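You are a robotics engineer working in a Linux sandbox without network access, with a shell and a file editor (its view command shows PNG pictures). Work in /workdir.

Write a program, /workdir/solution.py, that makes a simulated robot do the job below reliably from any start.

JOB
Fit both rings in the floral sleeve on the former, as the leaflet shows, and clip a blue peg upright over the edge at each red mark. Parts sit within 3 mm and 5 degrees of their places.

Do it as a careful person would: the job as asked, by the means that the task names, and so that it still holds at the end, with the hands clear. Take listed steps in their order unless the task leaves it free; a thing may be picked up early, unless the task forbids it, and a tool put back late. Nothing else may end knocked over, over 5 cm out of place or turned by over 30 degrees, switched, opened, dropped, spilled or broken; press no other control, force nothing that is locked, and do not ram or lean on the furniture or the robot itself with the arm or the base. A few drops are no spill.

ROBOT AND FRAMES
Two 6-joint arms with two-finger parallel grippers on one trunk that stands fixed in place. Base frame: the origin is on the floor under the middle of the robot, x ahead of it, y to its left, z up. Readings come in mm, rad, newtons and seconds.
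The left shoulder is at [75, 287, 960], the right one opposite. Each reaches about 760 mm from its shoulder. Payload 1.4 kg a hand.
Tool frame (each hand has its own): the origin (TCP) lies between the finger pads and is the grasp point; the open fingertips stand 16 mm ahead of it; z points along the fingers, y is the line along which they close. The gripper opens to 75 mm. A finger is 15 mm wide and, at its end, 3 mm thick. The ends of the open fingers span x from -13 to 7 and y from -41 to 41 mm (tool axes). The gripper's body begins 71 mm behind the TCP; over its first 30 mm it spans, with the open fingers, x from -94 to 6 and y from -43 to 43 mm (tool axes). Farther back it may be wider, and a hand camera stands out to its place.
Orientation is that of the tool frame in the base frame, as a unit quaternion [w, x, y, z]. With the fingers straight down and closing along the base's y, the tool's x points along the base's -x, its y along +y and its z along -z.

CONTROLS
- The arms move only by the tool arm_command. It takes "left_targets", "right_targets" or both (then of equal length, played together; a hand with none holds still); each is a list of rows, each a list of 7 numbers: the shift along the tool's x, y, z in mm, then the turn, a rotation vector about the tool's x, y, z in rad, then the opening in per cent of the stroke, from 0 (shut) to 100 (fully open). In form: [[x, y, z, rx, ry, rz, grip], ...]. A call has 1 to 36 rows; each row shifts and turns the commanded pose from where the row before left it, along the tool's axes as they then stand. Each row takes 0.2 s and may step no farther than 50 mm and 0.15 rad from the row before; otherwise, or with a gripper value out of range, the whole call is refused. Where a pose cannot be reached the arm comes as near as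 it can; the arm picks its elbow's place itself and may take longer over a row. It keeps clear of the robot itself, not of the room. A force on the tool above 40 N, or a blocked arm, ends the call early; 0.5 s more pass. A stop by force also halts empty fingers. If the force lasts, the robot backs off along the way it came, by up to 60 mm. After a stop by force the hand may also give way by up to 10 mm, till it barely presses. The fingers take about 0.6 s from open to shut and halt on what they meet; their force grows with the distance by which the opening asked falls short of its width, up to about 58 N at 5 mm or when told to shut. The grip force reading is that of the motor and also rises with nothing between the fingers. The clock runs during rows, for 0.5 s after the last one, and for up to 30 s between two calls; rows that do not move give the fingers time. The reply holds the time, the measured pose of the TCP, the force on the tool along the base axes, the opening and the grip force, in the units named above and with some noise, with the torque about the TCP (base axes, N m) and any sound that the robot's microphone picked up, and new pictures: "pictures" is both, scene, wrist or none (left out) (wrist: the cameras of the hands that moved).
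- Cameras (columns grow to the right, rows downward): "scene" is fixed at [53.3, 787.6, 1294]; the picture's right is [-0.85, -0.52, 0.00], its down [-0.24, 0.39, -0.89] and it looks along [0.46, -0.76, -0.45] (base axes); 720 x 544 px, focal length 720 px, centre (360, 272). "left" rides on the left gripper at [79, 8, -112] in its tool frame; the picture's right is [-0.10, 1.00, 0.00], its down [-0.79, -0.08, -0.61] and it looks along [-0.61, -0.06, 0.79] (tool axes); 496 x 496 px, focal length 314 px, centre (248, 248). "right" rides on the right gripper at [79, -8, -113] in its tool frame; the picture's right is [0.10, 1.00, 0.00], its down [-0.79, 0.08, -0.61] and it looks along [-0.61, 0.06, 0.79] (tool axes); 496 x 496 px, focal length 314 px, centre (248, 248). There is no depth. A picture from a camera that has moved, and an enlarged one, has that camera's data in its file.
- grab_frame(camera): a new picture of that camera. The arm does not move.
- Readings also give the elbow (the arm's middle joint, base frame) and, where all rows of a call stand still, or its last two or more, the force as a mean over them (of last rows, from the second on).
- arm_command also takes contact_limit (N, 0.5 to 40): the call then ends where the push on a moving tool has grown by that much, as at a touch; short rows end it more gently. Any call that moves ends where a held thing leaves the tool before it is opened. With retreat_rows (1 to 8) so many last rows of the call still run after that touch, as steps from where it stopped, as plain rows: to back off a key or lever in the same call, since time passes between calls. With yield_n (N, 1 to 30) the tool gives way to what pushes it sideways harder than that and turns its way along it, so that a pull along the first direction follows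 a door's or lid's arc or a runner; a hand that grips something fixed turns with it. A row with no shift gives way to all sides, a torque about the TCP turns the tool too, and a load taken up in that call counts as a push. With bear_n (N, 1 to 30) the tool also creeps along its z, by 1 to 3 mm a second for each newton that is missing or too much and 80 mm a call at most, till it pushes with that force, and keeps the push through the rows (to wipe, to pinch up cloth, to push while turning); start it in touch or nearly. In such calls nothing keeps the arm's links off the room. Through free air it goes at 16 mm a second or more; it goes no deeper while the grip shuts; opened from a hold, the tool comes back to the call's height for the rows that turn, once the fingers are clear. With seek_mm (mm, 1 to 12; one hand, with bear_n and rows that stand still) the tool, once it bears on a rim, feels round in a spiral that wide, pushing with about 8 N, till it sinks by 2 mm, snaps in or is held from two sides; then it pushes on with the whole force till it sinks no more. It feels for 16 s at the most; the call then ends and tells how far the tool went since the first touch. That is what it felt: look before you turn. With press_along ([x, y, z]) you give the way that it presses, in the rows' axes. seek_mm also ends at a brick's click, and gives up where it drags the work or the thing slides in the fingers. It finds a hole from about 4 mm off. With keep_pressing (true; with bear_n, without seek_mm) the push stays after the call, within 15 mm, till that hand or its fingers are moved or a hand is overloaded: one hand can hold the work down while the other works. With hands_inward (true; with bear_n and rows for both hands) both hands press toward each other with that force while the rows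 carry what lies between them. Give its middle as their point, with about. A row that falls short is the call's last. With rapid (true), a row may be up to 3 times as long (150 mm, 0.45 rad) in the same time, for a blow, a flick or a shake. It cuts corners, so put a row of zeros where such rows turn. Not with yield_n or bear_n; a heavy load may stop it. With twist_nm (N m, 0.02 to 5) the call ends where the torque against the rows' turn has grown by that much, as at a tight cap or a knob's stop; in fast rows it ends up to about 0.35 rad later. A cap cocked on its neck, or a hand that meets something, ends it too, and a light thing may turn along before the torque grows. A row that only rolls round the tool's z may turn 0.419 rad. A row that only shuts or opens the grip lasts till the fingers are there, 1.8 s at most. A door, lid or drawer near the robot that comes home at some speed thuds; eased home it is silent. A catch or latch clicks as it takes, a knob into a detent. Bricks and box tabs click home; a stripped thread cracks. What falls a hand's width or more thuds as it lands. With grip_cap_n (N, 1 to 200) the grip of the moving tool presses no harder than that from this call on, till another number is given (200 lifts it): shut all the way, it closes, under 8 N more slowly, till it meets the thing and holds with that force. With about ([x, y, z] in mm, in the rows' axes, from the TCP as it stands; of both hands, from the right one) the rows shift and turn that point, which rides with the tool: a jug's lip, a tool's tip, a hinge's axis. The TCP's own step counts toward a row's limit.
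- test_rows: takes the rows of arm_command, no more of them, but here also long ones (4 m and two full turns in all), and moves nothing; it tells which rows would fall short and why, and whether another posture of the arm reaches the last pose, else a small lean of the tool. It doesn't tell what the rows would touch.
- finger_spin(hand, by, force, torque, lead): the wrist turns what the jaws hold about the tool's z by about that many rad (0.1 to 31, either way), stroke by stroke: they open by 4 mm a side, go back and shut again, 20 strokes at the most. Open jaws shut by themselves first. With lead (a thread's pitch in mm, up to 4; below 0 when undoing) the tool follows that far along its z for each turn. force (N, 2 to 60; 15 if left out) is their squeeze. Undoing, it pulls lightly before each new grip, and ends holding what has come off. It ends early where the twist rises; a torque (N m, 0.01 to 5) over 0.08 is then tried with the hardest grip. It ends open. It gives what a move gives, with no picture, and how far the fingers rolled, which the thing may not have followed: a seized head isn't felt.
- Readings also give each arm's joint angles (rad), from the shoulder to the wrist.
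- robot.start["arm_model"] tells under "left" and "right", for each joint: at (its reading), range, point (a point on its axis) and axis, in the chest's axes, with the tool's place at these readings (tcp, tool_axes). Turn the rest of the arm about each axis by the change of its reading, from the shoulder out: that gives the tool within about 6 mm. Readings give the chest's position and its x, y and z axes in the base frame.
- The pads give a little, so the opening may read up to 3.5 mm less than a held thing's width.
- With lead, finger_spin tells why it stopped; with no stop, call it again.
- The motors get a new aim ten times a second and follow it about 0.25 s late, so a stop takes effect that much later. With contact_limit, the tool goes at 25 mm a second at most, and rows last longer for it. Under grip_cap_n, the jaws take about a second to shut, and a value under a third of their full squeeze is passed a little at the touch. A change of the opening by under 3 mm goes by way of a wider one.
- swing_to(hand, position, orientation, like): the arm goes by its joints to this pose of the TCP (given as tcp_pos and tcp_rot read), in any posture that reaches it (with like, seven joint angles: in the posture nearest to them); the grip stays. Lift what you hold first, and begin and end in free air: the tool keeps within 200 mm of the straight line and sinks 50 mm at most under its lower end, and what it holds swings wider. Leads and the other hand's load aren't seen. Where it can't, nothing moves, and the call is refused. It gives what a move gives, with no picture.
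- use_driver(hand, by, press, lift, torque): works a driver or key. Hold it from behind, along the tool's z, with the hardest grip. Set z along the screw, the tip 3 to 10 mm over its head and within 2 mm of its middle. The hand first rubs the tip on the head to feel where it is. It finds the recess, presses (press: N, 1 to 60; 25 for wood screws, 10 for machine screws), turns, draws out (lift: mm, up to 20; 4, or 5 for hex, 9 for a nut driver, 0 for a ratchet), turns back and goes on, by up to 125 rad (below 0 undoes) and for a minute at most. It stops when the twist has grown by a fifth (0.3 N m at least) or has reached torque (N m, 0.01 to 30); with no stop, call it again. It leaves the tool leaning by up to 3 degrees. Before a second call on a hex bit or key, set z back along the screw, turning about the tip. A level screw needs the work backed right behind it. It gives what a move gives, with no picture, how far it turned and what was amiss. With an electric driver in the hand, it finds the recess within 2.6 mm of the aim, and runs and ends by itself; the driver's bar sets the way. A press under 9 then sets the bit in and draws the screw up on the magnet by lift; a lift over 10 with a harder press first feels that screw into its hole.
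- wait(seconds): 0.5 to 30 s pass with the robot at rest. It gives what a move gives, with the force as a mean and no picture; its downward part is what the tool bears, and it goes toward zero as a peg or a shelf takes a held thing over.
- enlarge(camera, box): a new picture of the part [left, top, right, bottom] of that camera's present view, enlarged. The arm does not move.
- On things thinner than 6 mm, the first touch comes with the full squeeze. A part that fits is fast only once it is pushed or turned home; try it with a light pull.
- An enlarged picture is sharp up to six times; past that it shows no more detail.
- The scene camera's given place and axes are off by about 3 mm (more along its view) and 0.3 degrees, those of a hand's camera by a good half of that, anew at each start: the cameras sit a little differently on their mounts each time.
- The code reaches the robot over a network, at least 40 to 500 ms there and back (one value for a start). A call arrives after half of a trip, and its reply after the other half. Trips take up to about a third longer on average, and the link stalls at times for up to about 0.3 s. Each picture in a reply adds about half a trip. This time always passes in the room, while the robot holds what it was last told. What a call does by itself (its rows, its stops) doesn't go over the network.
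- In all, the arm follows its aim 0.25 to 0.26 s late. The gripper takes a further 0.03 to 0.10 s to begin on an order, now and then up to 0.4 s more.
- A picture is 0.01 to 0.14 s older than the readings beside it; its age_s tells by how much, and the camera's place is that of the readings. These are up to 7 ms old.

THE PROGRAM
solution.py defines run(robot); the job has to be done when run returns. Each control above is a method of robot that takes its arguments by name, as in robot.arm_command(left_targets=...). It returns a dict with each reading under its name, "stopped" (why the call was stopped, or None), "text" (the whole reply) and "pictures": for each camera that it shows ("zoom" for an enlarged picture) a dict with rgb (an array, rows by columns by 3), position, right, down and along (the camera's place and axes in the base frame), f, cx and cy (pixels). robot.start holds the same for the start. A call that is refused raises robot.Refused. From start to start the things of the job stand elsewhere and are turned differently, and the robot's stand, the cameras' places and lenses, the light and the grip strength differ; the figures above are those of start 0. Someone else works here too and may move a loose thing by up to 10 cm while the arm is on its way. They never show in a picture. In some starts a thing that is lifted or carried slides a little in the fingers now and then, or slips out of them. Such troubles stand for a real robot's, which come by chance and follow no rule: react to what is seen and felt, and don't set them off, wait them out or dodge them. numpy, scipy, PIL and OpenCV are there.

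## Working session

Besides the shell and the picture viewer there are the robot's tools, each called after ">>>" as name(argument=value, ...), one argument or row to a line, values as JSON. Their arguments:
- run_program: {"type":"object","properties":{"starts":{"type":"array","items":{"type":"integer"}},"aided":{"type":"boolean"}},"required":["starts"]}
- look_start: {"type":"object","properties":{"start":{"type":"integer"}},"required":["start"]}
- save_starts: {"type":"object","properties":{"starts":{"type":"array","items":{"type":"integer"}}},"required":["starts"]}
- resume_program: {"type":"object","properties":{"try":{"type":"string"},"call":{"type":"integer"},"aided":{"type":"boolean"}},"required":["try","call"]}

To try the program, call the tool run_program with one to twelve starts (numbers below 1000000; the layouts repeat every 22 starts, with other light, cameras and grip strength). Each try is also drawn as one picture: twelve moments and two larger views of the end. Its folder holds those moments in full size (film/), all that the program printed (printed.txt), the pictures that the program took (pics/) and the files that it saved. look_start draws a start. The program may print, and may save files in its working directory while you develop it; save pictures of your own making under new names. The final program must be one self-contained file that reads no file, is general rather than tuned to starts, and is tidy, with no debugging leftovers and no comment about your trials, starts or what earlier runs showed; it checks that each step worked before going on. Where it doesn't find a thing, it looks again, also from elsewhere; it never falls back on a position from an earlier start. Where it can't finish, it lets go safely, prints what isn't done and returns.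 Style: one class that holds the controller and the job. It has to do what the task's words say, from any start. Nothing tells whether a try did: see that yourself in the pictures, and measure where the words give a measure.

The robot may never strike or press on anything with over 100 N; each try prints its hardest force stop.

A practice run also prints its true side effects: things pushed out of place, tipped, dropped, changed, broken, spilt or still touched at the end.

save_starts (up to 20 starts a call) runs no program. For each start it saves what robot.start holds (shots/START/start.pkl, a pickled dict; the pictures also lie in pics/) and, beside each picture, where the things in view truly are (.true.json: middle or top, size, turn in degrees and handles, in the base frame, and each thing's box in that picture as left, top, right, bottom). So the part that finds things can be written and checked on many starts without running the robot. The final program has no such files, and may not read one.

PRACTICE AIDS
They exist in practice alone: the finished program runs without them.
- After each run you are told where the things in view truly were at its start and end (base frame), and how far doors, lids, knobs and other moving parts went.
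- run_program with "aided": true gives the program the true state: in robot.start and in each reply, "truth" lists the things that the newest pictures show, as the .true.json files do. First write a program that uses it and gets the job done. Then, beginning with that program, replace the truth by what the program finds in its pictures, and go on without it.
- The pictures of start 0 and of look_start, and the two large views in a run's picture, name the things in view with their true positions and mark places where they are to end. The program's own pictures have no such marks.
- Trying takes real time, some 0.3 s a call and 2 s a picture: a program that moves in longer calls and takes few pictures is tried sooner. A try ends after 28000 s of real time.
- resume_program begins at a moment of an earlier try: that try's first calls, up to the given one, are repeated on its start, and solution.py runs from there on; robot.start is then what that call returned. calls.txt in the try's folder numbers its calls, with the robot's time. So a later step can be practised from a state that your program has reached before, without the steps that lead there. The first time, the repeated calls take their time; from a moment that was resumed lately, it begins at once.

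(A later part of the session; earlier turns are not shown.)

```bash
cd /workdir && cat core.py
```

```text
from kit import *

HANDS = ('left', 'right')
STROKE = 75.0
FRICTION = np.array([3.4, 17, 8, 9.5, 5, 5.3]) * 1e-3    # how far each joint trails its command, rad
SOFT_STEP = np.array([2, 1.5, 6, 9, 2.5, 2]) * 1e-3      # a joint trails less in steps smaller than this, rad
PLAY = np.array([4, 1, 1, 1, 2, 2]) * 1e-3               # half the play between motor and link, rad
LOST = np.array([2.6, 0, 0, 0, 0, 0]) * 1e-3             # how much of that a link is first taken to lag by, rad
BOARD_HEIGHT = 750.0                                     # a first guess at a table top; the pictures correct it
NAMES = {'plain': 'plain ring', 'sleeve': 'sleeve', 'spoked': 'spoked ring', 'post': 'post'}


class Trouble(Exception):
    """A step did not work."""


def other(hand):
    return HANDS[hand == 'left']


def found(item, share=0.7, count=25):
    return item.seen >= count and item.share >= share


class Job:
    def __init__(self, robot):
        self.robot = robot
        self.readings = dict(robot.start)
        self.board = np.eye(4)
        self.world = {}
        self.racked, self.clipped, self.fitted = set(range(9)), {}, set()
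        self.turning = 0                       # a turn of the former that has not been measured yet
        self.arms = {}
        for hand in HANDS:
            chain = calibrate_chain(make_chain(robot.start, hand))
            self.arms[hand] = Rec(chain=chain, q=chain.at, aim=chain.at, sag=np.zeros(6),
                                  play=np.zeros(6), travel=np.zeros(6), grip=100.0,
                                  sightings=[], bodies={}, held=None, load=None, lens=make_view(robot.start['pictures'][hand]))
        self.note(robot.start)
        for arm in self.arms.values():
            arm.mount = inv(forward(arm.chain, arm.q)[0]) @ arm.lens.pose

    # ------------------------------------------------------------ readings and their errors

    def note(self, reply):
        """Takes in a reply; the joint readings are sharpened with the tool's finer position."""
        self.readings.update(reply)
        for hand, arm in self.arms.items():
            q = np.array(self.readings[hand + '_joint angles'])[JOINTS]
            w, x, y, z = self.readings[hand + '_tcp_rot']
            read = pose(self.readings[hand + '_tcp_pos'], Rotation.from_quat([x, y, z, w]).as_matrix())
            tool, jacobian = forward(arm.chain, q)
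            weight = 1 / spread(0.12, 0.05)
            a = jacobian * weight[:, None]
            q = q + np.linalg.solve(a.T @ a + np.eye(6) / 0.5e-3 ** 2, a.T @ (offset(read, tool) * weight))
            change = q - arm.q
            arm.play = np.clip(arm.play + change / PLAY, -1, 1)
            arm.travel = arm.travel + np.where(np.abs(change) > 0.8e-3, np.abs(change), 0)
            arm.q = q
        return reply

    def width(self, hand):
        return self.readings[hand + '_grip_width']

    def posture(self, hand, q, play=None):
        """The tool's pose as read (board frame), and the terms in which the reading's error is modelled."""
        arm = self.arms[hand]
        play = arm.play if play is None else play
        tool, jacobian = forward(arm.chain, q - LOST * play)
        base = carry(tool[:3, 3] - arm.chain.points[0])
        own = np.kron(np.eye(2), tool[:3, :3])
        load = (carry(tool[:3, :3] @ [-44, 0, -120]) @ jacobian)[2] / 500
        terms = np.c_[jacobian * 2.5 * DEG, base * spread(15, 2), own * spread(3, 1), jacobian * load * DEG,
                      jacobian * (q - arm.chain.at) * 0.7 * DEG, jacobian * (PLAY - LOST) * play]
        to_board = np.kron(np.eye(2), self.board[:3, :3].T)
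        return Rec(q=q, pose=inv(self.board) @ tool, terms=to_board @ terms, jacobian=to_board @ jacobian,
                   travel=arm.travel + np.abs(q - arm.q))

    @staticmethod
    def stacked(postures):
        return Rec(**{key: np.array([vars(p)[key] for p in postures]) for key in ('q', 'terms', 'jacobian', 'travel')})

    @staticmethod
    def kinship(a, b):
        """Covariance of the reading errors between two stacks of postures."""
        near = np.exp(-0.5 * ((a.q[:, None] - b.q) ** 2).sum(2) / 0.6 ** 2)
        recent = np.exp(-np.abs(a.travel[:, None] - b.travel) / 0.02) * (0.3 * PLAY) ** 2
        out = (a.jacobian[:, None] * recent[:, :, None]) @ b.jacobian.transpose(0, 2, 1)
        out = (out + near[:, :, None, None] * doubt(1.5, 0.3)).transpose(0, 2, 1, 3).reshape(6 * len(a.q), -1)
        return out + a.terms.reshape(len(out), -1) @ b.terms.reshape(6 * len(b.q), -1).T

    def learn(self, hand, tool, point, unsure):
        """Adds a sighting of where the tool truly is, with the covariance that it has about that point."""
        arm = self.arms[hand]
        here = self.posture(hand, arm.q)
        lever = carry(tool[:3, 3] - point)
        here.error, here.doubt = offset(tool, here.pose), lever @ unsure @ lever.T + doubt(0.1, 0.03)
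        if len(arm.sightings) >= 40:
            qs = np.array([s.q for s in arm.sightings] + [arm.q])
            gaps = np.linalg.norm(qs[:, None] - qs, axis=2) + np.tril(np.full((len(qs),) * 2, 99.0))
            del arm.sightings[gaps.min(1)[:-4].argmin()]
        arm.sightings.append(here)
        arm.stack = self.stacked(arm.sightings)
        arm.precision = np.linalg.inv(self.kinship(arm.stack, arm.stack) + block_diag(*[s.doubt for s in arm.sightings]))
        arm.weights = arm.precision @ np.concatenate([s.error for s in arm.sightings])

    def truly(self, hand, here):
        arm = self.arms[hand]
        return nudge(here.pose, self.kinship(self.stacked([here]), arm.stack) @ arm.weights) if arm.sightings else here.pose

    def tool(self, hand):
        """The tool's true pose in the board's frame."""
        return self.truly(hand, self.posture(hand, self.arms[hand].q))

    def tool_doubt(self, hand, point):
        """The covariance of the tool's pose, about that point."""
        arm = self.arms[hand]
        here = self.posture(hand, arm.q)
        unsure = self.kinship(self.stacked([here]), self.stacked([here]))
        if arm.sightings:
            link = self.kinship(self.stacked([here]), arm.stack)
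            unsure = unsure - link @ arm.precision @ link.T
        lever = carry(point - self.truly(hand, here)[:3, 3])
        return lever @ unsure @ lever.T

    def solve(self, hand, goal, rounds=2):
        """Joint readings at which the tool truly stands at the goal, with the reach and joint room to spare."""
        chain = self.arms[hand].chain
        read = goal
        for _ in range(rounds):
            here = self.posture(hand, inverse(chain, self.board @ read)[0], np.zeros(6))
            read = goal @ inv(self.truly(hand, here)) @ here.pose
        return inverse(chain, self.board @ read)

    # ------------------------------------------------------------ planning

    def shoulder(self, hand):
        return apply(inv(self.board), self.arms[hand].chain.points[0])

    def reach(self, hand, *goals):
        """The reach that the arm has to spare at the hardest of the goals; a near joint limit counts too."""
        return min(min(spare, 200 * room) for _, spare, room in (self.solve(hand, goal, 1) for goal in goals))

    def best_tilt(self, hand, goals, low, high):
        """The tilt (from low to high degrees) that suits the goals which a function of it gives, with its cost."""
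        options = []
        for tilt in np.arange(low, high + 0.1, 2.0):
            spare = self.reach(hand, *goals(tilt * DEG))
            cost = tilt + 2 * max(tilt - 62, 0) + 2 * max(26 - spare, 0) + 1000 * (spare < 6)
            options.append(Rec(tilt=tilt * DEG, cost=cost))
            if spare > 26:
                break
        return min(options, key=lambda option: option.cost)

    def lifted(self, hand, goal, height):
        """The goal raised by that height; drawn in and turned to point away from the shoulder if the arm needs it."""
        back = unit((self.shoulder(hand) - goal[:3, 3]) * [1, 1, 0])
        swing = np.clip(wrap(bearing(-back) + np.pi / 2 - bearing(goal[:3, 1])), *np.array([-0.4, 0.4]) * height * DEG)
        options = []
        for ease in np.linspace(0, 1, 9):
            option = pose(goal[:3, 3] + height * (Z + ease * back), turn(Z * ease * swing) @ goal[:3, :3])
            options.append((self.reach(hand, option), option))
            if options[-1][0] > 10:
                break
        return max(options, key=lambda option: option[0])[1]

    def leaned(self, hand, goal, pivot):
        """The goal, with the fingers tipped up about the pivot no more than the arm's reach asks for."""
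        for extra in np.arange(0, 20, 1.0) * DEG:
            result = about(pivot, -goal[:3, 1] * extra) @ goal
            if self.reach(hand, result) > 7:
                return result
        raise Trouble('a place is out of reach')

    def clearance(self, hand, tool, width, *touched):
        """How near the hand and its load come there to the table and to what they are not meant to touch."""
        arm, width = self.arms[hand], round(width)
        if width not in arm.bodies:
            arm.bodies[width] = thing(hand_body(width, arm.mount), np.eye(4))
        riding = [moved(item, tool @ item.pose) for item in (arm.bodies[width], arm.load) if item]
        return min([apply(a.pose, a.cloud)[:, 2].min() + 12 for a in riding]
                   + [gap(a, b) for a in riding for name, b in self.world.items() if name not in touched])

    def vantage(self, hand, target, aside=0.0, distance=330.0, dip=40 * DEG):
        """A pose from which the hand's camera sees the target below its fingers, as near to that as the arm allows."""
        for ease, stretch in product(np.linspace(0, 1, 11), (80, -100)):
            heading, slope = bearing(target - self.shoulder(hand)) + aside * (1 - ease / 2), dip * (1 - ease / 2)
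            axes = tool_axes(heading, 70 * DEG - slope)
            eye = target + (distance + stretch * ease) * (np.sin(slope) * Z - np.cos(slope) * spoke(heading))
            goal = pose(eye - axes @ self.arms[hand].mount[:3, 3], axes)
            if self.reach(hand, goal) > 20:
                return goal
        raise Trouble('there is no place to look from')

    # ------------------------------------------------------------ moving

    def play(self, hand, aims, **options):
        """Commands these joint angles in turn, with a row or more for each."""
        arm = self.arms[hand]
        aims, last, rows = list(aims), forward(arm.chain, arm.aim)[0], []
        while aims:
            here = forward(arm.chain, aims[0])[0]
            step = inv(last) @ here
            row = np.r_[step[:3, 3], rotvec(step[:3, :3]), arm.grip]
            if np.linalg.norm(row[:3]) > 49 or np.linalg.norm(row[3:6]) > 0.148:
                aims.insert(0, (arm.aim + aims[0]) / 2)
            else:
                rows.append(row.tolist())
                last, arm.aim = here, aims.pop(0)
        for first in range(0, len(rows), 36):
            reply = self.note(self.robot.arm_command(**{hand + '_targets': rows[first:first + 36]}, **options))
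            self.debug_send(hand, len(rows))
            if reply['stopped']:
                self.debug('STOP', reply['text'])
                self.swing(hand, arm.q)
                raise Trouble(f'the {hand} arm was stopped: {reply["stopped"]}')

    def swing(self, hand, q):
        """Goes to these joint angles by swing_to, which also fixes what the arm is commanded to."""
        arm = self.arms[hand]
        goal = forward(arm.chain, q)[0]
        x, y, z, w = Rotation.from_matrix(goal[:3, :3]).as_quat()
        self.note(self.robot.swing_to(hand=hand, position=goal[:3, 3].tolist(), orientation=[w, x, y, z],
                                      like=np.insert(q, 2, 0.0).tolist()))
        arm.aim = q

    def follow(self, hand, way_points, pace):
        """Runs through joint way points, leading each joint by its friction; pace is mm a row."""
        arm = self.arms[hand]
        self.debug_go(hand, way_points)
        last, steps = arm.q, []
        for q in way_points:
            count = int(np.linalg.norm((forward(arm.chain, q)[1] @ (q - last))[:3]) / pace * 0.9) + 1
            steps += list(np.linspace(last, q, count + 1)[1:])
            last = q
        lead = arm.sag + FRICTION * np.tanh(np.diff([arm.q] + steps, axis=0) / SOFT_STEP)
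        self.play(hand, np.clip(steps + lead, *arm.chain.limits.T))

    def straight(self, hand, last, *goals):
        """Joint way points along straight lines from a pose through the goals."""
        way_points = []
        for goal in goals:
            step = offset(goal, last)
            count = int(max(np.linalg.norm(step[:3]) / 42, np.linalg.norm(step[3:]) / 0.125)) + 1
            way_points += [self.solve(hand, nudge(last, step * (k + 1) / count))[0] for k in range(count)]
            last = goal
        return way_points

    def go(self, hand, *goals, pace=42.0):
        """Moves along straight lines through the goals."""
        self.follow(hand, self.straight(hand, self.tool(hand), *goals), pace)

    def travel(self, hand, goal):
        """Goes up, across and down to the goal, so high that the hand and its load clear everything."""
        start, width = self.tool(hand), self.arms[hand].grip * STROKE / 100
        for height in np.arange(min(start[2, 3], goal[2, 3]), 460, 20):
            up, down = (self.lifted(hand, end, max(height - end[2, 3], 0)) for end in (start, goal))
            step = offset(down, up)
            count = int(np.linalg.norm(step[:3]) / 30 + np.linalg.norm(step[3:]) / 0.3) + 2
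            across = np.linspace(self.solve(hand, up)[0], self.solve(hand, down)[0], count)
            if all(self.clearance(hand, self.truly(hand, self.posture(hand, q)), width) > 15 for q in across):
                way_points = self.straight(hand, start, up) + list(across[1:]) + self.straight(hand, down, goal)
                return self.follow(hand, way_points, 45.0)
        raise Trouble('there is no free way')

    def rise(self, hand, height, pace=12.0):
        """Moves straight up or down with the three joints that work in the arm's upright plane."""
        arm = self.arms[hand]
        tool = self.tool(hand)
        heights = np.linspace(0, height, int(abs(height) / pace) + 2)
        qs = np.array([self.solve(hand, raised(tool, h))[0] for h in heights])
        self.follow(hand, arm.q + (qs[1:] - qs[0]) * [0, 1, 1, 1, 0, 0], pace)

    def settle(self, hand, goal, within, point=(0, 0, 0), axes=np.eye(3), tries=5):
        """Brings a point of the tool to its goal by small moves; within is a spread along the axes.

        The shoulder's lift is the roughest joint, so it is left still where the others can do the work.
        """
        arm = self.arms[hand]
        scale = np.kron(np.eye(2), axes.T) / within[:, None]

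        def error_after(change):
            tool = self.truly(hand, self.posture(hand, arm.q + change, np.clip(arm.play + change / PLAY, -1, 1)))
            return scale @ offset(goal @ pose(point), tool @ pose(point))

        for attempt in range(tries + 1):
            change = np.zeros(6)
            error = error_after(change)
            if np.abs(error).max() < 1 or attempt == tries:
                self.debug_settled(hand, attempt, error * within)
                return
            rates = scale @ carry(self.tool(hand)[:3, :3] @ point) @ self.posture(hand, arm.q).jacobian
            options = []
            for lift in (0, 1):
                a = rates * [1, lift, 1, 1, 1, 1]
                gain = np.linalg.solve(a.T @ a + np.eye(6) / 0.1 ** 2, a.T)
                options.append((((error - a @ gain @ error) ** 2).sum() + 0.3 * ((a[:, 1] * 3e-3) ** 2).sum(), gain))
            gain = min(options, key=lambda option: option[0])[1]
            for _ in range(6):
                change = change + 0.8 * gain @ error_after(change)
            aim = arm.q + change
            self.follow(hand, [aim], pace=8.0)
            arm.sag = np.clip(arm.sag + 0.3 * np.clip(aim - arm.q, -0.01, 0.01), -0.02, 0.02)
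            self.debug_settle(hand, error, change, change + arm.q - aim)

    def set_grip(self, hand, width, **options):
        arm = self.arms[hand]
        arm.grip = 100 * width / STROKE
        self.play(hand, [arm.aim], **options)

    # ------------------------------------------------------------ looking

    def snap(self, hand, point=None, size=None):
        """A new picture of that hand's camera; with a point, enlarged to show that size around it."""
        if point is None:
            return make_view(self.note(self.robot.grab_frame(camera=hand))['pictures'][hand])
        arm = self.arms[hand]
        camera = self.tool(hand) @ arm.mount
        half = np.clip(arm.lens.f * size / 2 / apply(inv(camera), point)[2], arm.lens.size.min() / 12, arm.lens.size.min() / 2)
        middle = np.clip(project(arm.lens, camera, point), half, arm.lens.size - half)
        box = [int(n) for n in np.r_[middle - half, middle + half]]
        return make_view(self.note(self.robot.enlarge(camera=hand, box=box))['pictures']['zoom'])

    def camera(self, hand):
        """That hand's camera as expected, with what rides in front of it."""
        arm = self.arms[hand]
        place = self.tool(hand) @ arm.mount
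        screens = [thing(hand_solids(self.width(hand)), np.eye(4))] + [arm.load] * (arm.held is not None)
        return Rec(pose=place, doubt=self.tool_doubt(hand, place[:3, 3]) + doubt(0.5, 0.15),
                   screens=[reframed(s, inv(arm.mount)) for s in screens])

    def carried(self, hand):
        """What that hand holds, in the board's frame."""
        return reframed(self.arms[hand].load, self.tool(hand))

    def match(self, hand, view, camera, things):
        """Fits the named things to a picture; the other things only hide."""
        screens = [item for name, item in self.world.items() if name not in things]
        screens.append(thing(hand_solids(self.width(other(hand)) + 2), self.tool(other(hand))))
        if self.arms[other(hand)].held is not None and 'load' not in things:
            screens.append(self.carried(other(hand)))
        result = fit(view, camera, list(things.values()), screens)
        result.things = dict(zip(things, result.things))
        return result

    def look(self, hand, point=None, size=None, view=None):
        """Takes a picture and learns from it where the hands, the things and what is held truly are."""
        arm = self.arms[hand]
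        view = view or self.snap(hand, point, size)
        things = {name: moved(item, item.pose, item.doubt + item.slack) for name, item in self.world.items()}
        result = self.match(hand, view, self.camera(hand), things)
        self.debug_look(hand, view, result)
        result.view, result.good = view, result.score > 0.42
        if result.good:
            self.learn(hand, result.camera.pose @ inv(arm.mount), result.camera.pose[:3, 3], result.camera.doubt)
        for name, item in result.things.items():
            if result.good and found(item, 0.55):
                self.world[name] = item
            else:
                self.world[name].seen, self.world[name].share = item.seen, item.share * result.good
        result.camera.doubt = np.zeros((6, 6))
        result.camera.screens = result.camera.screens[:1]
        for holder in HANDS:
            if self.arms[holder].held is not None and (result.good or holder == hand):
                self.track(holder, hand, result)
        return result

    def track(self, holder, hand, result):
        """Finds what a hand holds in a picture, and shares out the news between the hand's pose and its hold."""
        arm = self.arms[holder]
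        load = self.carried(holder)
        if holder == hand:
            camera, stray = moved(result.camera, self.tool(hand) @ arm.mount), 0
        else:
            camera, stray = result.camera, self.tool_doubt(holder, load.pose[:3, 3]) + doubt(0.2, 0.1)
        lever = carry(load.pose[:3, 3] - apply(self.tool(holder), CORNER))
        best = None
        for slid in (load.slack, lever @ doubt(3.5, 6) @ lever.T):
            outcome = self.match(hand, result.view, camera, {'load': moved(load, load.pose, load.doubt + slid + stray)})
            if best is None or outcome.score > best.score + 0.08:
                best, hold = outcome, load.doubt + slid
                self.debug_slid(slid is not load.slack)
            if found(best.things['load'], 0.88):
                break
        self.debug_look(hand, result.view, best, load)
        seen = best.things['load']
        if found(seen, 0.55):
            if holder != hand:
                self.learn(holder, seen.pose @ inv(arm.load.pose), seen.pose[:3, 3], seen.doubt + hold)
                gain = hold @ np.linalg.inv(hold + stray)
                seen.doubt = hold - gain @ (hold + stray - seen.doubt) @ gain.T
            arm.load = reframed(seen, inv(self.tool(holder)))
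        arm.load.seen, arm.load.share = seen.seen, seen.share

    def calibrate_camera(self, hand, view):
        """Finds where the camera sits on its mount from the open fingers in its picture."""
        arm = self.arms[hand]
        camera = Rec(pose=arm.mount, doubt=doubt(2.5, 0), screens=[])
        result = fit(view, camera, [thing(finger_contours(self.width(hand)), np.eye(4))])
        self.debug('mount', hand, result.camera.pose[:3, 3], arm.mount[:3, 3], result.score)
        if found(result.things[0]):
            arm.mount = result.camera.pose
        return found(result.things[0])
```

```bash
cd /workdir && cat job.py
```

```text
    # ------------------------------------------------------------ finding things

    def furnish(self):
        """The kit as it is laid out on its board."""
        flat = doubt([0.3, 0.3, 0], [0, 0, 0.2])
        self.world = {'board': thing(board_solids(), np.eye(4)),
                      'former': thing(former_solids(), np.eye(4), doubt([0.5, 0.5, 0], [0, 0, 1]), flat),
                      'plain': thing(ring_solids(False), pose(PLAIN_REST), doubt([1, 1, 0], 0), flat),
                      'spoked': thing(ring_solids(True), pose(SPOKED_REST), doubt([1, 1, 0], [0, 0, 1]), flat)}
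        self.world.update({slot: thing(peg_solids(PEG_ON_RAIL), racked_peg(slot)) for slot in range(9)})

    def board_from(self, hand, view):
        """Looks for the board in a picture, beginning at its row of blue pegs."""
        arm = self.arms[hand]
        eye = forward(arm.chain, arm.q)[0] @ arm.mount
        rack = np.mean(PEG_SLOTS, 0)
        for pixels in blue_patches(view):
            points = cast(view, eye, pixels, BOARD_HEIGHT + rack[2])
            along = np.linalg.eigh(np.cov(points[:, :2].T))[1][:, 1]
            ends = np.percentile(points[:, :2] @ along, [1, 99])
            if not 150 < ends[1] - ends[0] < 450:
                continue
            middle = points.mean(0) + np.r_[along, 0] * (ends.mean() - points.mean(0)[:2] @ along)
            facing = wrap(bearing(along) + np.pi / 2, np.pi)
            for yaw in facing + np.array([0, -7, 7, 180]) * DEG:
                place = inv(pose(middle, yaw=yaw) @ pose(-rack)) @ eye
                lever = carry(place[:3, 3] - rack)
                camera = Rec(pose=place, doubt=lever @ doubt(12, 3) @ lever.T, screens=self.camera(hand).screens)
                result = fit(view, camera, list(self.world.values()))
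                self.debug_look(hand, view, result)
                if found(result.things[0], 0.72, 200) and found(result.things[1], 0.8, 150):
                    yaw = yaw_of(eye @ inv(result.camera.pose))
                    self.board = pose(eye[:3, 3], yaw=yaw) @ pose(-result.camera.pose[:3, 3])
                    self.learn(hand, result.camera.pose @ inv(arm.mount), result.camera.pose[:3, 3], result.camera.doubt)
                    return True
        return False

    def register(self, hand):
        """Ties the second arm's readings to the board; its first picture may lie far from where it is expected."""
        arm = self.arms[hand]
        for aside, distance in ((0, 480), (-15, 420), (15, 520)):
            self.go(hand, self.vantage(hand, np.array([-40, 0, 40.0]), aside * DEG, distance))
            view, camera = self.snap(hand), self.camera(hand)
            for pan, nod in sorted(product((0, -6, 6), (0, -6, 6)), key=np.linalg.norm):
                seed = moved(camera, camera.pose @ pose(axes=turn(np.array([nod, pan, 0]) * DEG)))
                result = self.match(hand, view, seed, self.world)
                self.debug_look(hand, view, result)
                if found(result.things['board'], 0.72, 150) and found(result.things['former'], 0.8, 120):
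                    self.learn(hand, result.camera.pose @ inv(arm.mount), result.camera.pose[:3, 3], result.camera.doubt)
                    return view
        raise Trouble(f'the {hand} camera does not find the board')

    def survey(self):
        """Finds the board, and ties both arms to it."""
        def scan(hand, y, heading):
            place = pose([330, y, BOARD_HEIGHT + 280], tool_axes(heading * DEG, 15 * DEG))
            self.swing(hand, inverse(self.arms[hand].chain, place)[0])
            return self.snap(hand)

        self.furnish()
        for arm in self.arms.values():
            arm.sightings.clear()
        calibrated = self.calibrate_camera('left', scan('left', 330, 0))
        for y, heading in ((-300, 10), (-340, 25), (-380, -5), (-200, 25), (-200, -15)):
            view = scan('right', y, heading)
            self.calibrate_camera('right', view)
            if self.board_from('right', view):
                break
        else:
            raise Trouble('the board is not found')
        view = self.register('left')
        if not calibrated:
            self.calibrate_camera('left', view)
        self.world['sleeve'] = thing(sleeve_solids(), pose(SLEEVE_REST), doubt([3, 3, 0], 0), doubt([0.3, 0.3, 0], 0))

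    def sweep(self, hand, name, sight, radius):
        """Searches a picture for a thing that is not where it was: on the former, and on the board within that radius."""
        item = self.world[name]
        grid = np.array(list(product(np.arange(-radius, radius + 1, 45.0), repeat=2)))
        height, unsure = (0, doubt([18, 18, 0], 0)) if name == 'sleeve' else (9, doubt([18, 18, 6], [4, 4, 0]))
        places = [(Z * HOME[name], doubt(4, [4, 4, 0]))]
        for x, y in grid[np.argsort(np.linalg.norm(grid, axis=1))]:
            place = item.pose[:3, 3] * [1, 1, 0] + [x, y, height]
            if np.hypot(x, y) < radius + 15 and np.hypot(*place[:2]) > 90:
                places.append((place, unsure))
        best = None
        for place, unsure in places:
            for yaw in np.array([0, 40, 80] if name == 'spoked' else [0]) * DEG:
                seed = moved(item, pose(place, yaw=yaw_of(item.pose) + yaw), unsure + doubt(0, [0, 0, 10 * (name == 'spoked')]))
                trial = self.match(hand, sight.view, sight.camera, {name: seed})
                if found(trial.things[name], 0.7, 100) and (best is None or trial.score > best.score):
                    best = trial
            if best and best.things[name].share > 0.93:
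                break
        if best:
            self.debug_look(hand, sight.view, best)
            self.debug('FOUND', name, best.things[name].pose[:3, 3], lean_of(best.things[name].pose) / DEG)
            self.world[name] = best.things[name]
        return best is not None

    def locate(self, hand, name):
        """Looks at a loose thing, and for it if it has been moved."""
        for aside, distance, radius in ((0, 400, 135), (20, 470, 180), (-20, 520, 270)):
            target = self.world[name].pose[:3, 3] * [1, 1, 0] + Z * 40
            self.travel(hand, self.vantage(hand, target, aside * DEG, distance, 45 * DEG))
            sight = self.look(hand)
            if sight.good and (found(self.world[name], 0.8, 100) or self.sweep(hand, name, sight, radius)):
                return
        raise Trouble(f'the {NAMES[name]} is not found')

    # ------------------------------------------------------------ picking up and setting down

    def descend(self, hand, goal, within, axes):
        """Comes straight down to just over the goal, and eases the finger tips onto it."""
        self.rise(hand, goal[2, 3] - self.tool(hand)[2, 3] + 2, pace=6)
        self.settle(hand, goal, within, CORNER, axes)

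    def grip(self, hand, name, low, high):
        """Shuts the fingers, and checks that they have met something of that width."""
        self.set_grip(hand, 0, grip_cap_n=200)
        self.debug('grip', self.width(hand), self.readings[hand + '_finger_force'])
        if not low < self.width(hand) < high:
            raise Trouble(f'the fingers missed the {NAMES.get(name, "peg")}')

    def hold(self, hand, name, load, slack, shift, turn_deg):
        """Records what the hand now holds (given in the tool's frame), and where it came from."""
        arm = self.arms[hand]
        del self.world[name]
        arm.held, arm.load, load.slack = name, load, slack
        arm.origin, arm.held_width = self.tool(hand), self.width(hand)
        self.unsure_hold(hand, shift, turn_deg)

    def unsure_hold(self, hand, shift, turn_deg):
        """Allows for the held thing having slid or turned between the finger tips."""
        load = self.arms[hand].load
        lever = carry(load.pose[:3, 3] - CORNER)
        load.doubt = lever @ doubt(shift, turn_deg) @ lever.T

    def take(self, hand, name, grasp, opening, widths):
        """Comes down on a thing from above, looks whether all is still in its place, and shuts the fingers on it."""
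        self.arms[hand].grip = 100 * opening / STROKE
        before = self.world[name].pose
        self.travel(hand, raised(grasp, 55))
        for height in (22, 0):
            self.look(hand)
            item = self.world[name]
            if not found(item, 0.62) or np.linalg.norm(item.pose[:3, 3] - before[:3, 3]) > 8:
                raise Trouble(f'the {NAMES[name]} has moved')
            if 'sleeve' in self.world and self.world['sleeve'].seen > 60 and not found(self.world['sleeve'], 0.4):
                raise Trouble('the sleeve has moved')
            goal = pose(item.pose[:3, 3] - before[:3, 3]) @ grasp
            if height:
                self.go(hand, raised(goal, height), pace=20)
        axes = tool_axes(bearing(goal[:3, 1]) - np.pi / 2, 0)
        self.settle(hand, raised(goal, 18), spread([2, 1.5, 6], 2), CORNER, axes)
        self.descend(hand, goal, spread([2, 1.5, 1.2], 1.5), axes)
        self.grip(hand, name, *widths)
        tool = self.tool(hand)
        sideways = ((apply(tool, CORNER) - apply(goal, CORNER)) @ tool[:3, 1]) * tool[:3, 1]
        self.hold(hand, name, reframed(moved(item, pose(sideways) @ item.pose), inv(tool)), doubt(0.3, 0.3), 1.0, 3.0)

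    def let_go(self, hand, opening, **options):
        arm = self.arms[hand]
        self.world[arm.held], arm.held, arm.load = self.carried(hand), None, None
        self.set_grip(hand, opening, **options)

    def watch(self, hand, point, size, own=True):
        """Looks at what the hand holds with its own camera and with the other hand's."""
        sightings = []
        for eye in [hand] * own + [other(hand)]:
            self.look(eye, *((None, None) if eye == hand else (point, size)))
            sightings.append(found(self.arms[hand].load, 0.55))
        if not any(sightings):
            raise Trouble(f'the {NAMES.get(self.arms[hand].held, "peg")} is not seen in the fingers')

    def carrying_tilt(self, hand, radius, height, depth):
        """The least tilt of a pinch on a round edge that can be brought to that height on the former, and its heading."""
        headings = bearing(-self.shoulder(hand)) - np.array([35, 30, 25, 20]) * DEG
        for tilt in np.arange(30, 80, 2) * DEG:
            for heading in headings:
                if self.reach(hand, rim_pinch(radius, height, depth, heading, tilt)) > 22:
                    return tilt, heading
        return 80 * DEG, headings[0]

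    def rim_grasp(self, hand, name, radius, height, depth, tilts):
        """A pinch on a round thing's edge that is within reach and clear of its neighbours."""
        place = self.world[name].pose
        toward = bearing(place[:3, 3] - self.shoulder(hand)) - yaw_of(place)
        best = None
        for tilt in np.arange(min(tilts), tilts[1] + 1e-3, 3 * DEG):
            for aside in np.array([-12, -24, 0, -36, 12, -48, -60, -72]) * DEG:
                grasp = place @ rim_pinch(radius, height, depth, toward + aside, tilt)
                sunk = max(-apply(grasp, CORNER)[2], 0)
                grasp = raised(grasp, sunk)
                if self.reach(hand, grasp, raised(grasp, 55)) > 9:
                    room = min(self.clearance(hand, raised(grasp, 2 * (sunk > 0)), 22, name), 6)
                    if best is None or room > best[0] + 0.5:
                        best = room, grasp
            if best and best[0] >= 6:
                break
        if best is None or best[0] < 0.5:
            raise Trouble(f'the {NAMES[name]} cannot be reached')
        self.debug('plan', name, np.array(tilts) / DEG, best[0], np.arccos(-best[1][2, 2]) / DEG)
        return best[1]

    def line_up(self, hand, stage, within, point, size):
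        """Watches the held ring or sleeve and corrects the hand, till it stands at the pose that stage gives."""
        arm = self.arms[hand]
        for attempt in range(7):
            self.watch(hand, point, size, own=attempt % 3 == 0)
            error = offset(stage() @ arm.load.pose, self.carried(hand).pose)
            self.debug('lower', error[:3], error[3:] / DEG)
            if (np.abs(error) < within * (1 + attempt / 8)).all():
                return
            self.settle(hand, stage(), 0.75 * within, arm.load.pose[:3, 3])
        raise Trouble(f'the {NAMES[arm.held]} does not line up')

    def lower_round(self, hand, heading, height):
        """Carries the held ring or sleeve over the former's posts and down round them to that height."""
        arm = self.arms[hand]

        def stage(z=height):
            load, middle = self.carried(hand).pose, self.world['former'].pose[:3, 3] + Z * z
            tool = pose(middle, turn(np.cross(load[:3, 2], Z)) @ load[:3, :3]) @ inv(arm.load.pose)
            return self.leaned(hand, about(middle, Z * wrap(heading + np.pi / 2 - bearing(tool[:3, 1]))) @ tool, middle)

        above = POST_TOP + 35
        start = self.carried(hand).pose[:3, 3]
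        self.rise(hand, 25)
        self.go(hand, self.leaned(hand, raised(self.tool(hand), above - start[2] - 25), start + Z * above), stage(above))
        self.unsure_hold(hand, 1.5, 5)
        self.watch(hand, Z * 150, 420)
        self.go(hand, stage(above - 15), stage(100), stage(height + 12), pace=25)
        self.line_up(hand, stage, spread([1.0, 1.0, 2], [0.9, 0.9, 5]), Z * 60, 260)

    # ------------------------------------------------------------ the rings and the sleeve

    def in_place(self, name, shift=2.6, lean=2.5):
        """Whether the last look found that part at its place on the former."""
        item = self.world[name]
        error = item.pose[:3, 3] + item.pose[:3, 2] * SLEEVE_HEIGHT / 2 * (name == 'sleeve')
        error = error - self.world['former'].pose[:3, 3] - Z * (HOME[name] + SLEEVE_HEIGHT / 2 * (name == 'sleeve'))
        self.debug('placed', name, error, lean_of(item.pose) / DEG, item.seen, item.share)
        return found(item, 0.55) and np.linalg.norm(error) < shift and lean_of(item.pose) < lean * DEG

    def confirm(self, hand, name, point, size):
        """Looks whether a part that was let go has come to its place."""
        for _ in range(2):
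            self.look(hand, point, size)
            if self.in_place(name):
                return self.fitted.add(name)
        raise Trouble(f'the {NAMES[name]} is not in its place')

    def fit_plain_ring(self):
        """Drops the plain ring round the former's step."""
        hand = 'left'
        tilt, heading = self.carrying_tilt(hand, RING, STEP_TOP + 7, 5)
        self.travel('right', self.vantage('right', Z * 80, 28 * DEG, 420))
        self.look('right')
        if self.arms[hand].held is None:
            self.locate(hand, 'sleeve')
            self.locate(hand, 'plain')
            if self.in_place('plain'):
                return self.fitted.add('plain')
            self.take(hand, 'plain', self.rim_grasp(hand, 'plain', RING, 0, 5, (tilt, 58 * DEG)), 22, (0.8, 4))
        self.lower_round(hand, heading, STEP_TOP + 7.5)
        self.let_go(hand, 9)
        self.world['plain'] = moved(self.world['plain'], raised(self.world['former'].pose, HOME['plain'] + 1),
                                    doubt([1, 1, 2], [1.5, 1.5, 0]))
        self.go(hand, self.leaned(hand, raised(self.tool(hand), 140), self.tool(hand)[:3, 3] + Z * 140), pace=30)
        self.confirm('right', 'plain', Z * 30, 220)

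    def fit_sleeve(self):
        """Stands the sleeve on the former's ledge, round the plain ring."""
        hand = 'left'
        tilt, heading = self.carrying_tilt(hand, SLEEVE, RIM + 10, 8)
        if self.arms[hand].held is None:
            self.locate(hand, 'sleeve')
            if self.in_place('sleeve'):
                return self.fitted.add('sleeve')
            grasp = self.rim_grasp(hand, 'sleeve', SLEEVE - 0.3, SLEEVE_HEIGHT, 8, (tilt, 72 * DEG))
            self.take(hand, 'sleeve', grasp, 16, (-1, 3))
        self.lower_round(hand, heading, LEDGE + 9)
        self.rise(hand, LEDGE - 3 - self.carried(hand).pose[2, 3], pace=4)
        self.watch(hand, Z * 70, 260, own=False)
        self.let_go(hand, 12)
        self.world['sleeve'].doubt = doubt(1, [1, 1, 0])
        self.world['sleeve'].slack = doubt([0.4, 0.4, 0.2], [0.1, 0.1, 0])
        self.rise(hand, 25)
        self.confirm('right', 'sleeve', Z * 70, 260)

    def hub_grasp(self, hand, seat):
        """A pinch on the spoked ring's hub with which it can be brought to its seat."""
        rest, facing = self.world['spoked'].pose, bearing(-self.shoulder(hand)) - yaw_of(seat)
        for tilt, aside in product(range(25, 63), (-5, 0, -10, -15)):
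            hold = pinch(Z * 3.0, facing + aside * DEG, tilt * DEG)
            if self.reach(hand, rest @ hold, raised(seat @ hold, 10)) > 9 and self.clearance(hand, rest @ hold, 54, 'spoked') > 1:
                self.debug('hold', tilt, self.clearance(hand, rest @ hold, 54, 'spoked'))
                return rest @ hold
        raise Trouble('the spoked ring cannot be brought to the former')

    def fit_spoked_ring(self):
        """Lays the spoked ring in the sleeve's top, hub up, with its spokes in the posts' notches."""
        hand = 'right'
        arm = self.arms[hand]

        def seat(ring, z=0):
            former = self.world['former'].pose
            middle = (former[:3, 3] + apply(self.world['sleeve'].pose, Z * SLEEVE_HEIGHT)) / 2
            return pose([*middle[:2], SEAT + z], yaw=yaw_of(ring.pose) + wrap(yaw_of(former) - yaw_of(ring.pose), 120 * DEG))

        def stage(z=12):
            place = seat(self.carried(hand), z)
            return self.leaned(hand, place @ inv(arm.load.pose), place[:3, 3])

        self.world.pop('plain', None)
        self.travel('left', self.vantage('left', Z * RIM, -8 * DEG, 400, 36 * DEG))
        self.look('left')
        if arm.held is None:
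            self.locate(hand, 'spoked')
            self.take(hand, 'spoked', self.hub_grasp(hand, seat(self.world['spoked'])), 54, (35, 42))
        self.rise(hand, 25)
        self.go(hand, raised(self.tool(hand), max(SEAT + 50 - self.carried(hand).pose[2, 3], 0)), stage(45), stage(24))
        self.unsure_hold(hand, 1.5, 3)
        self.line_up(hand, stage, spread([0.9, 0.9, 3], 1.1), Z * RIM, 220)
        self.rise(hand, SEAT - 4 - self.carried(hand).pose[2, 3], pace=4)
        self.watch(hand, Z * RIM, 220, own=False)
        self.let_go(hand, 52)
        self.world['spoked'].doubt = doubt(1, 1)
        self.world['sleeve'].doubt = doubt([1, 1, 0.5], [0.5, 0.5, 0])
        self.rise(hand, 30)
        self.confirm('left', 'spoked', Z * RIM, 220)
        ring = self.world['spoked']
        ring.pose = ring.pose @ pose(yaw=120 * DEG * round((yaw_of(self.world['former'].pose) - yaw_of(ring.pose)) / (120 * DEG)))
```

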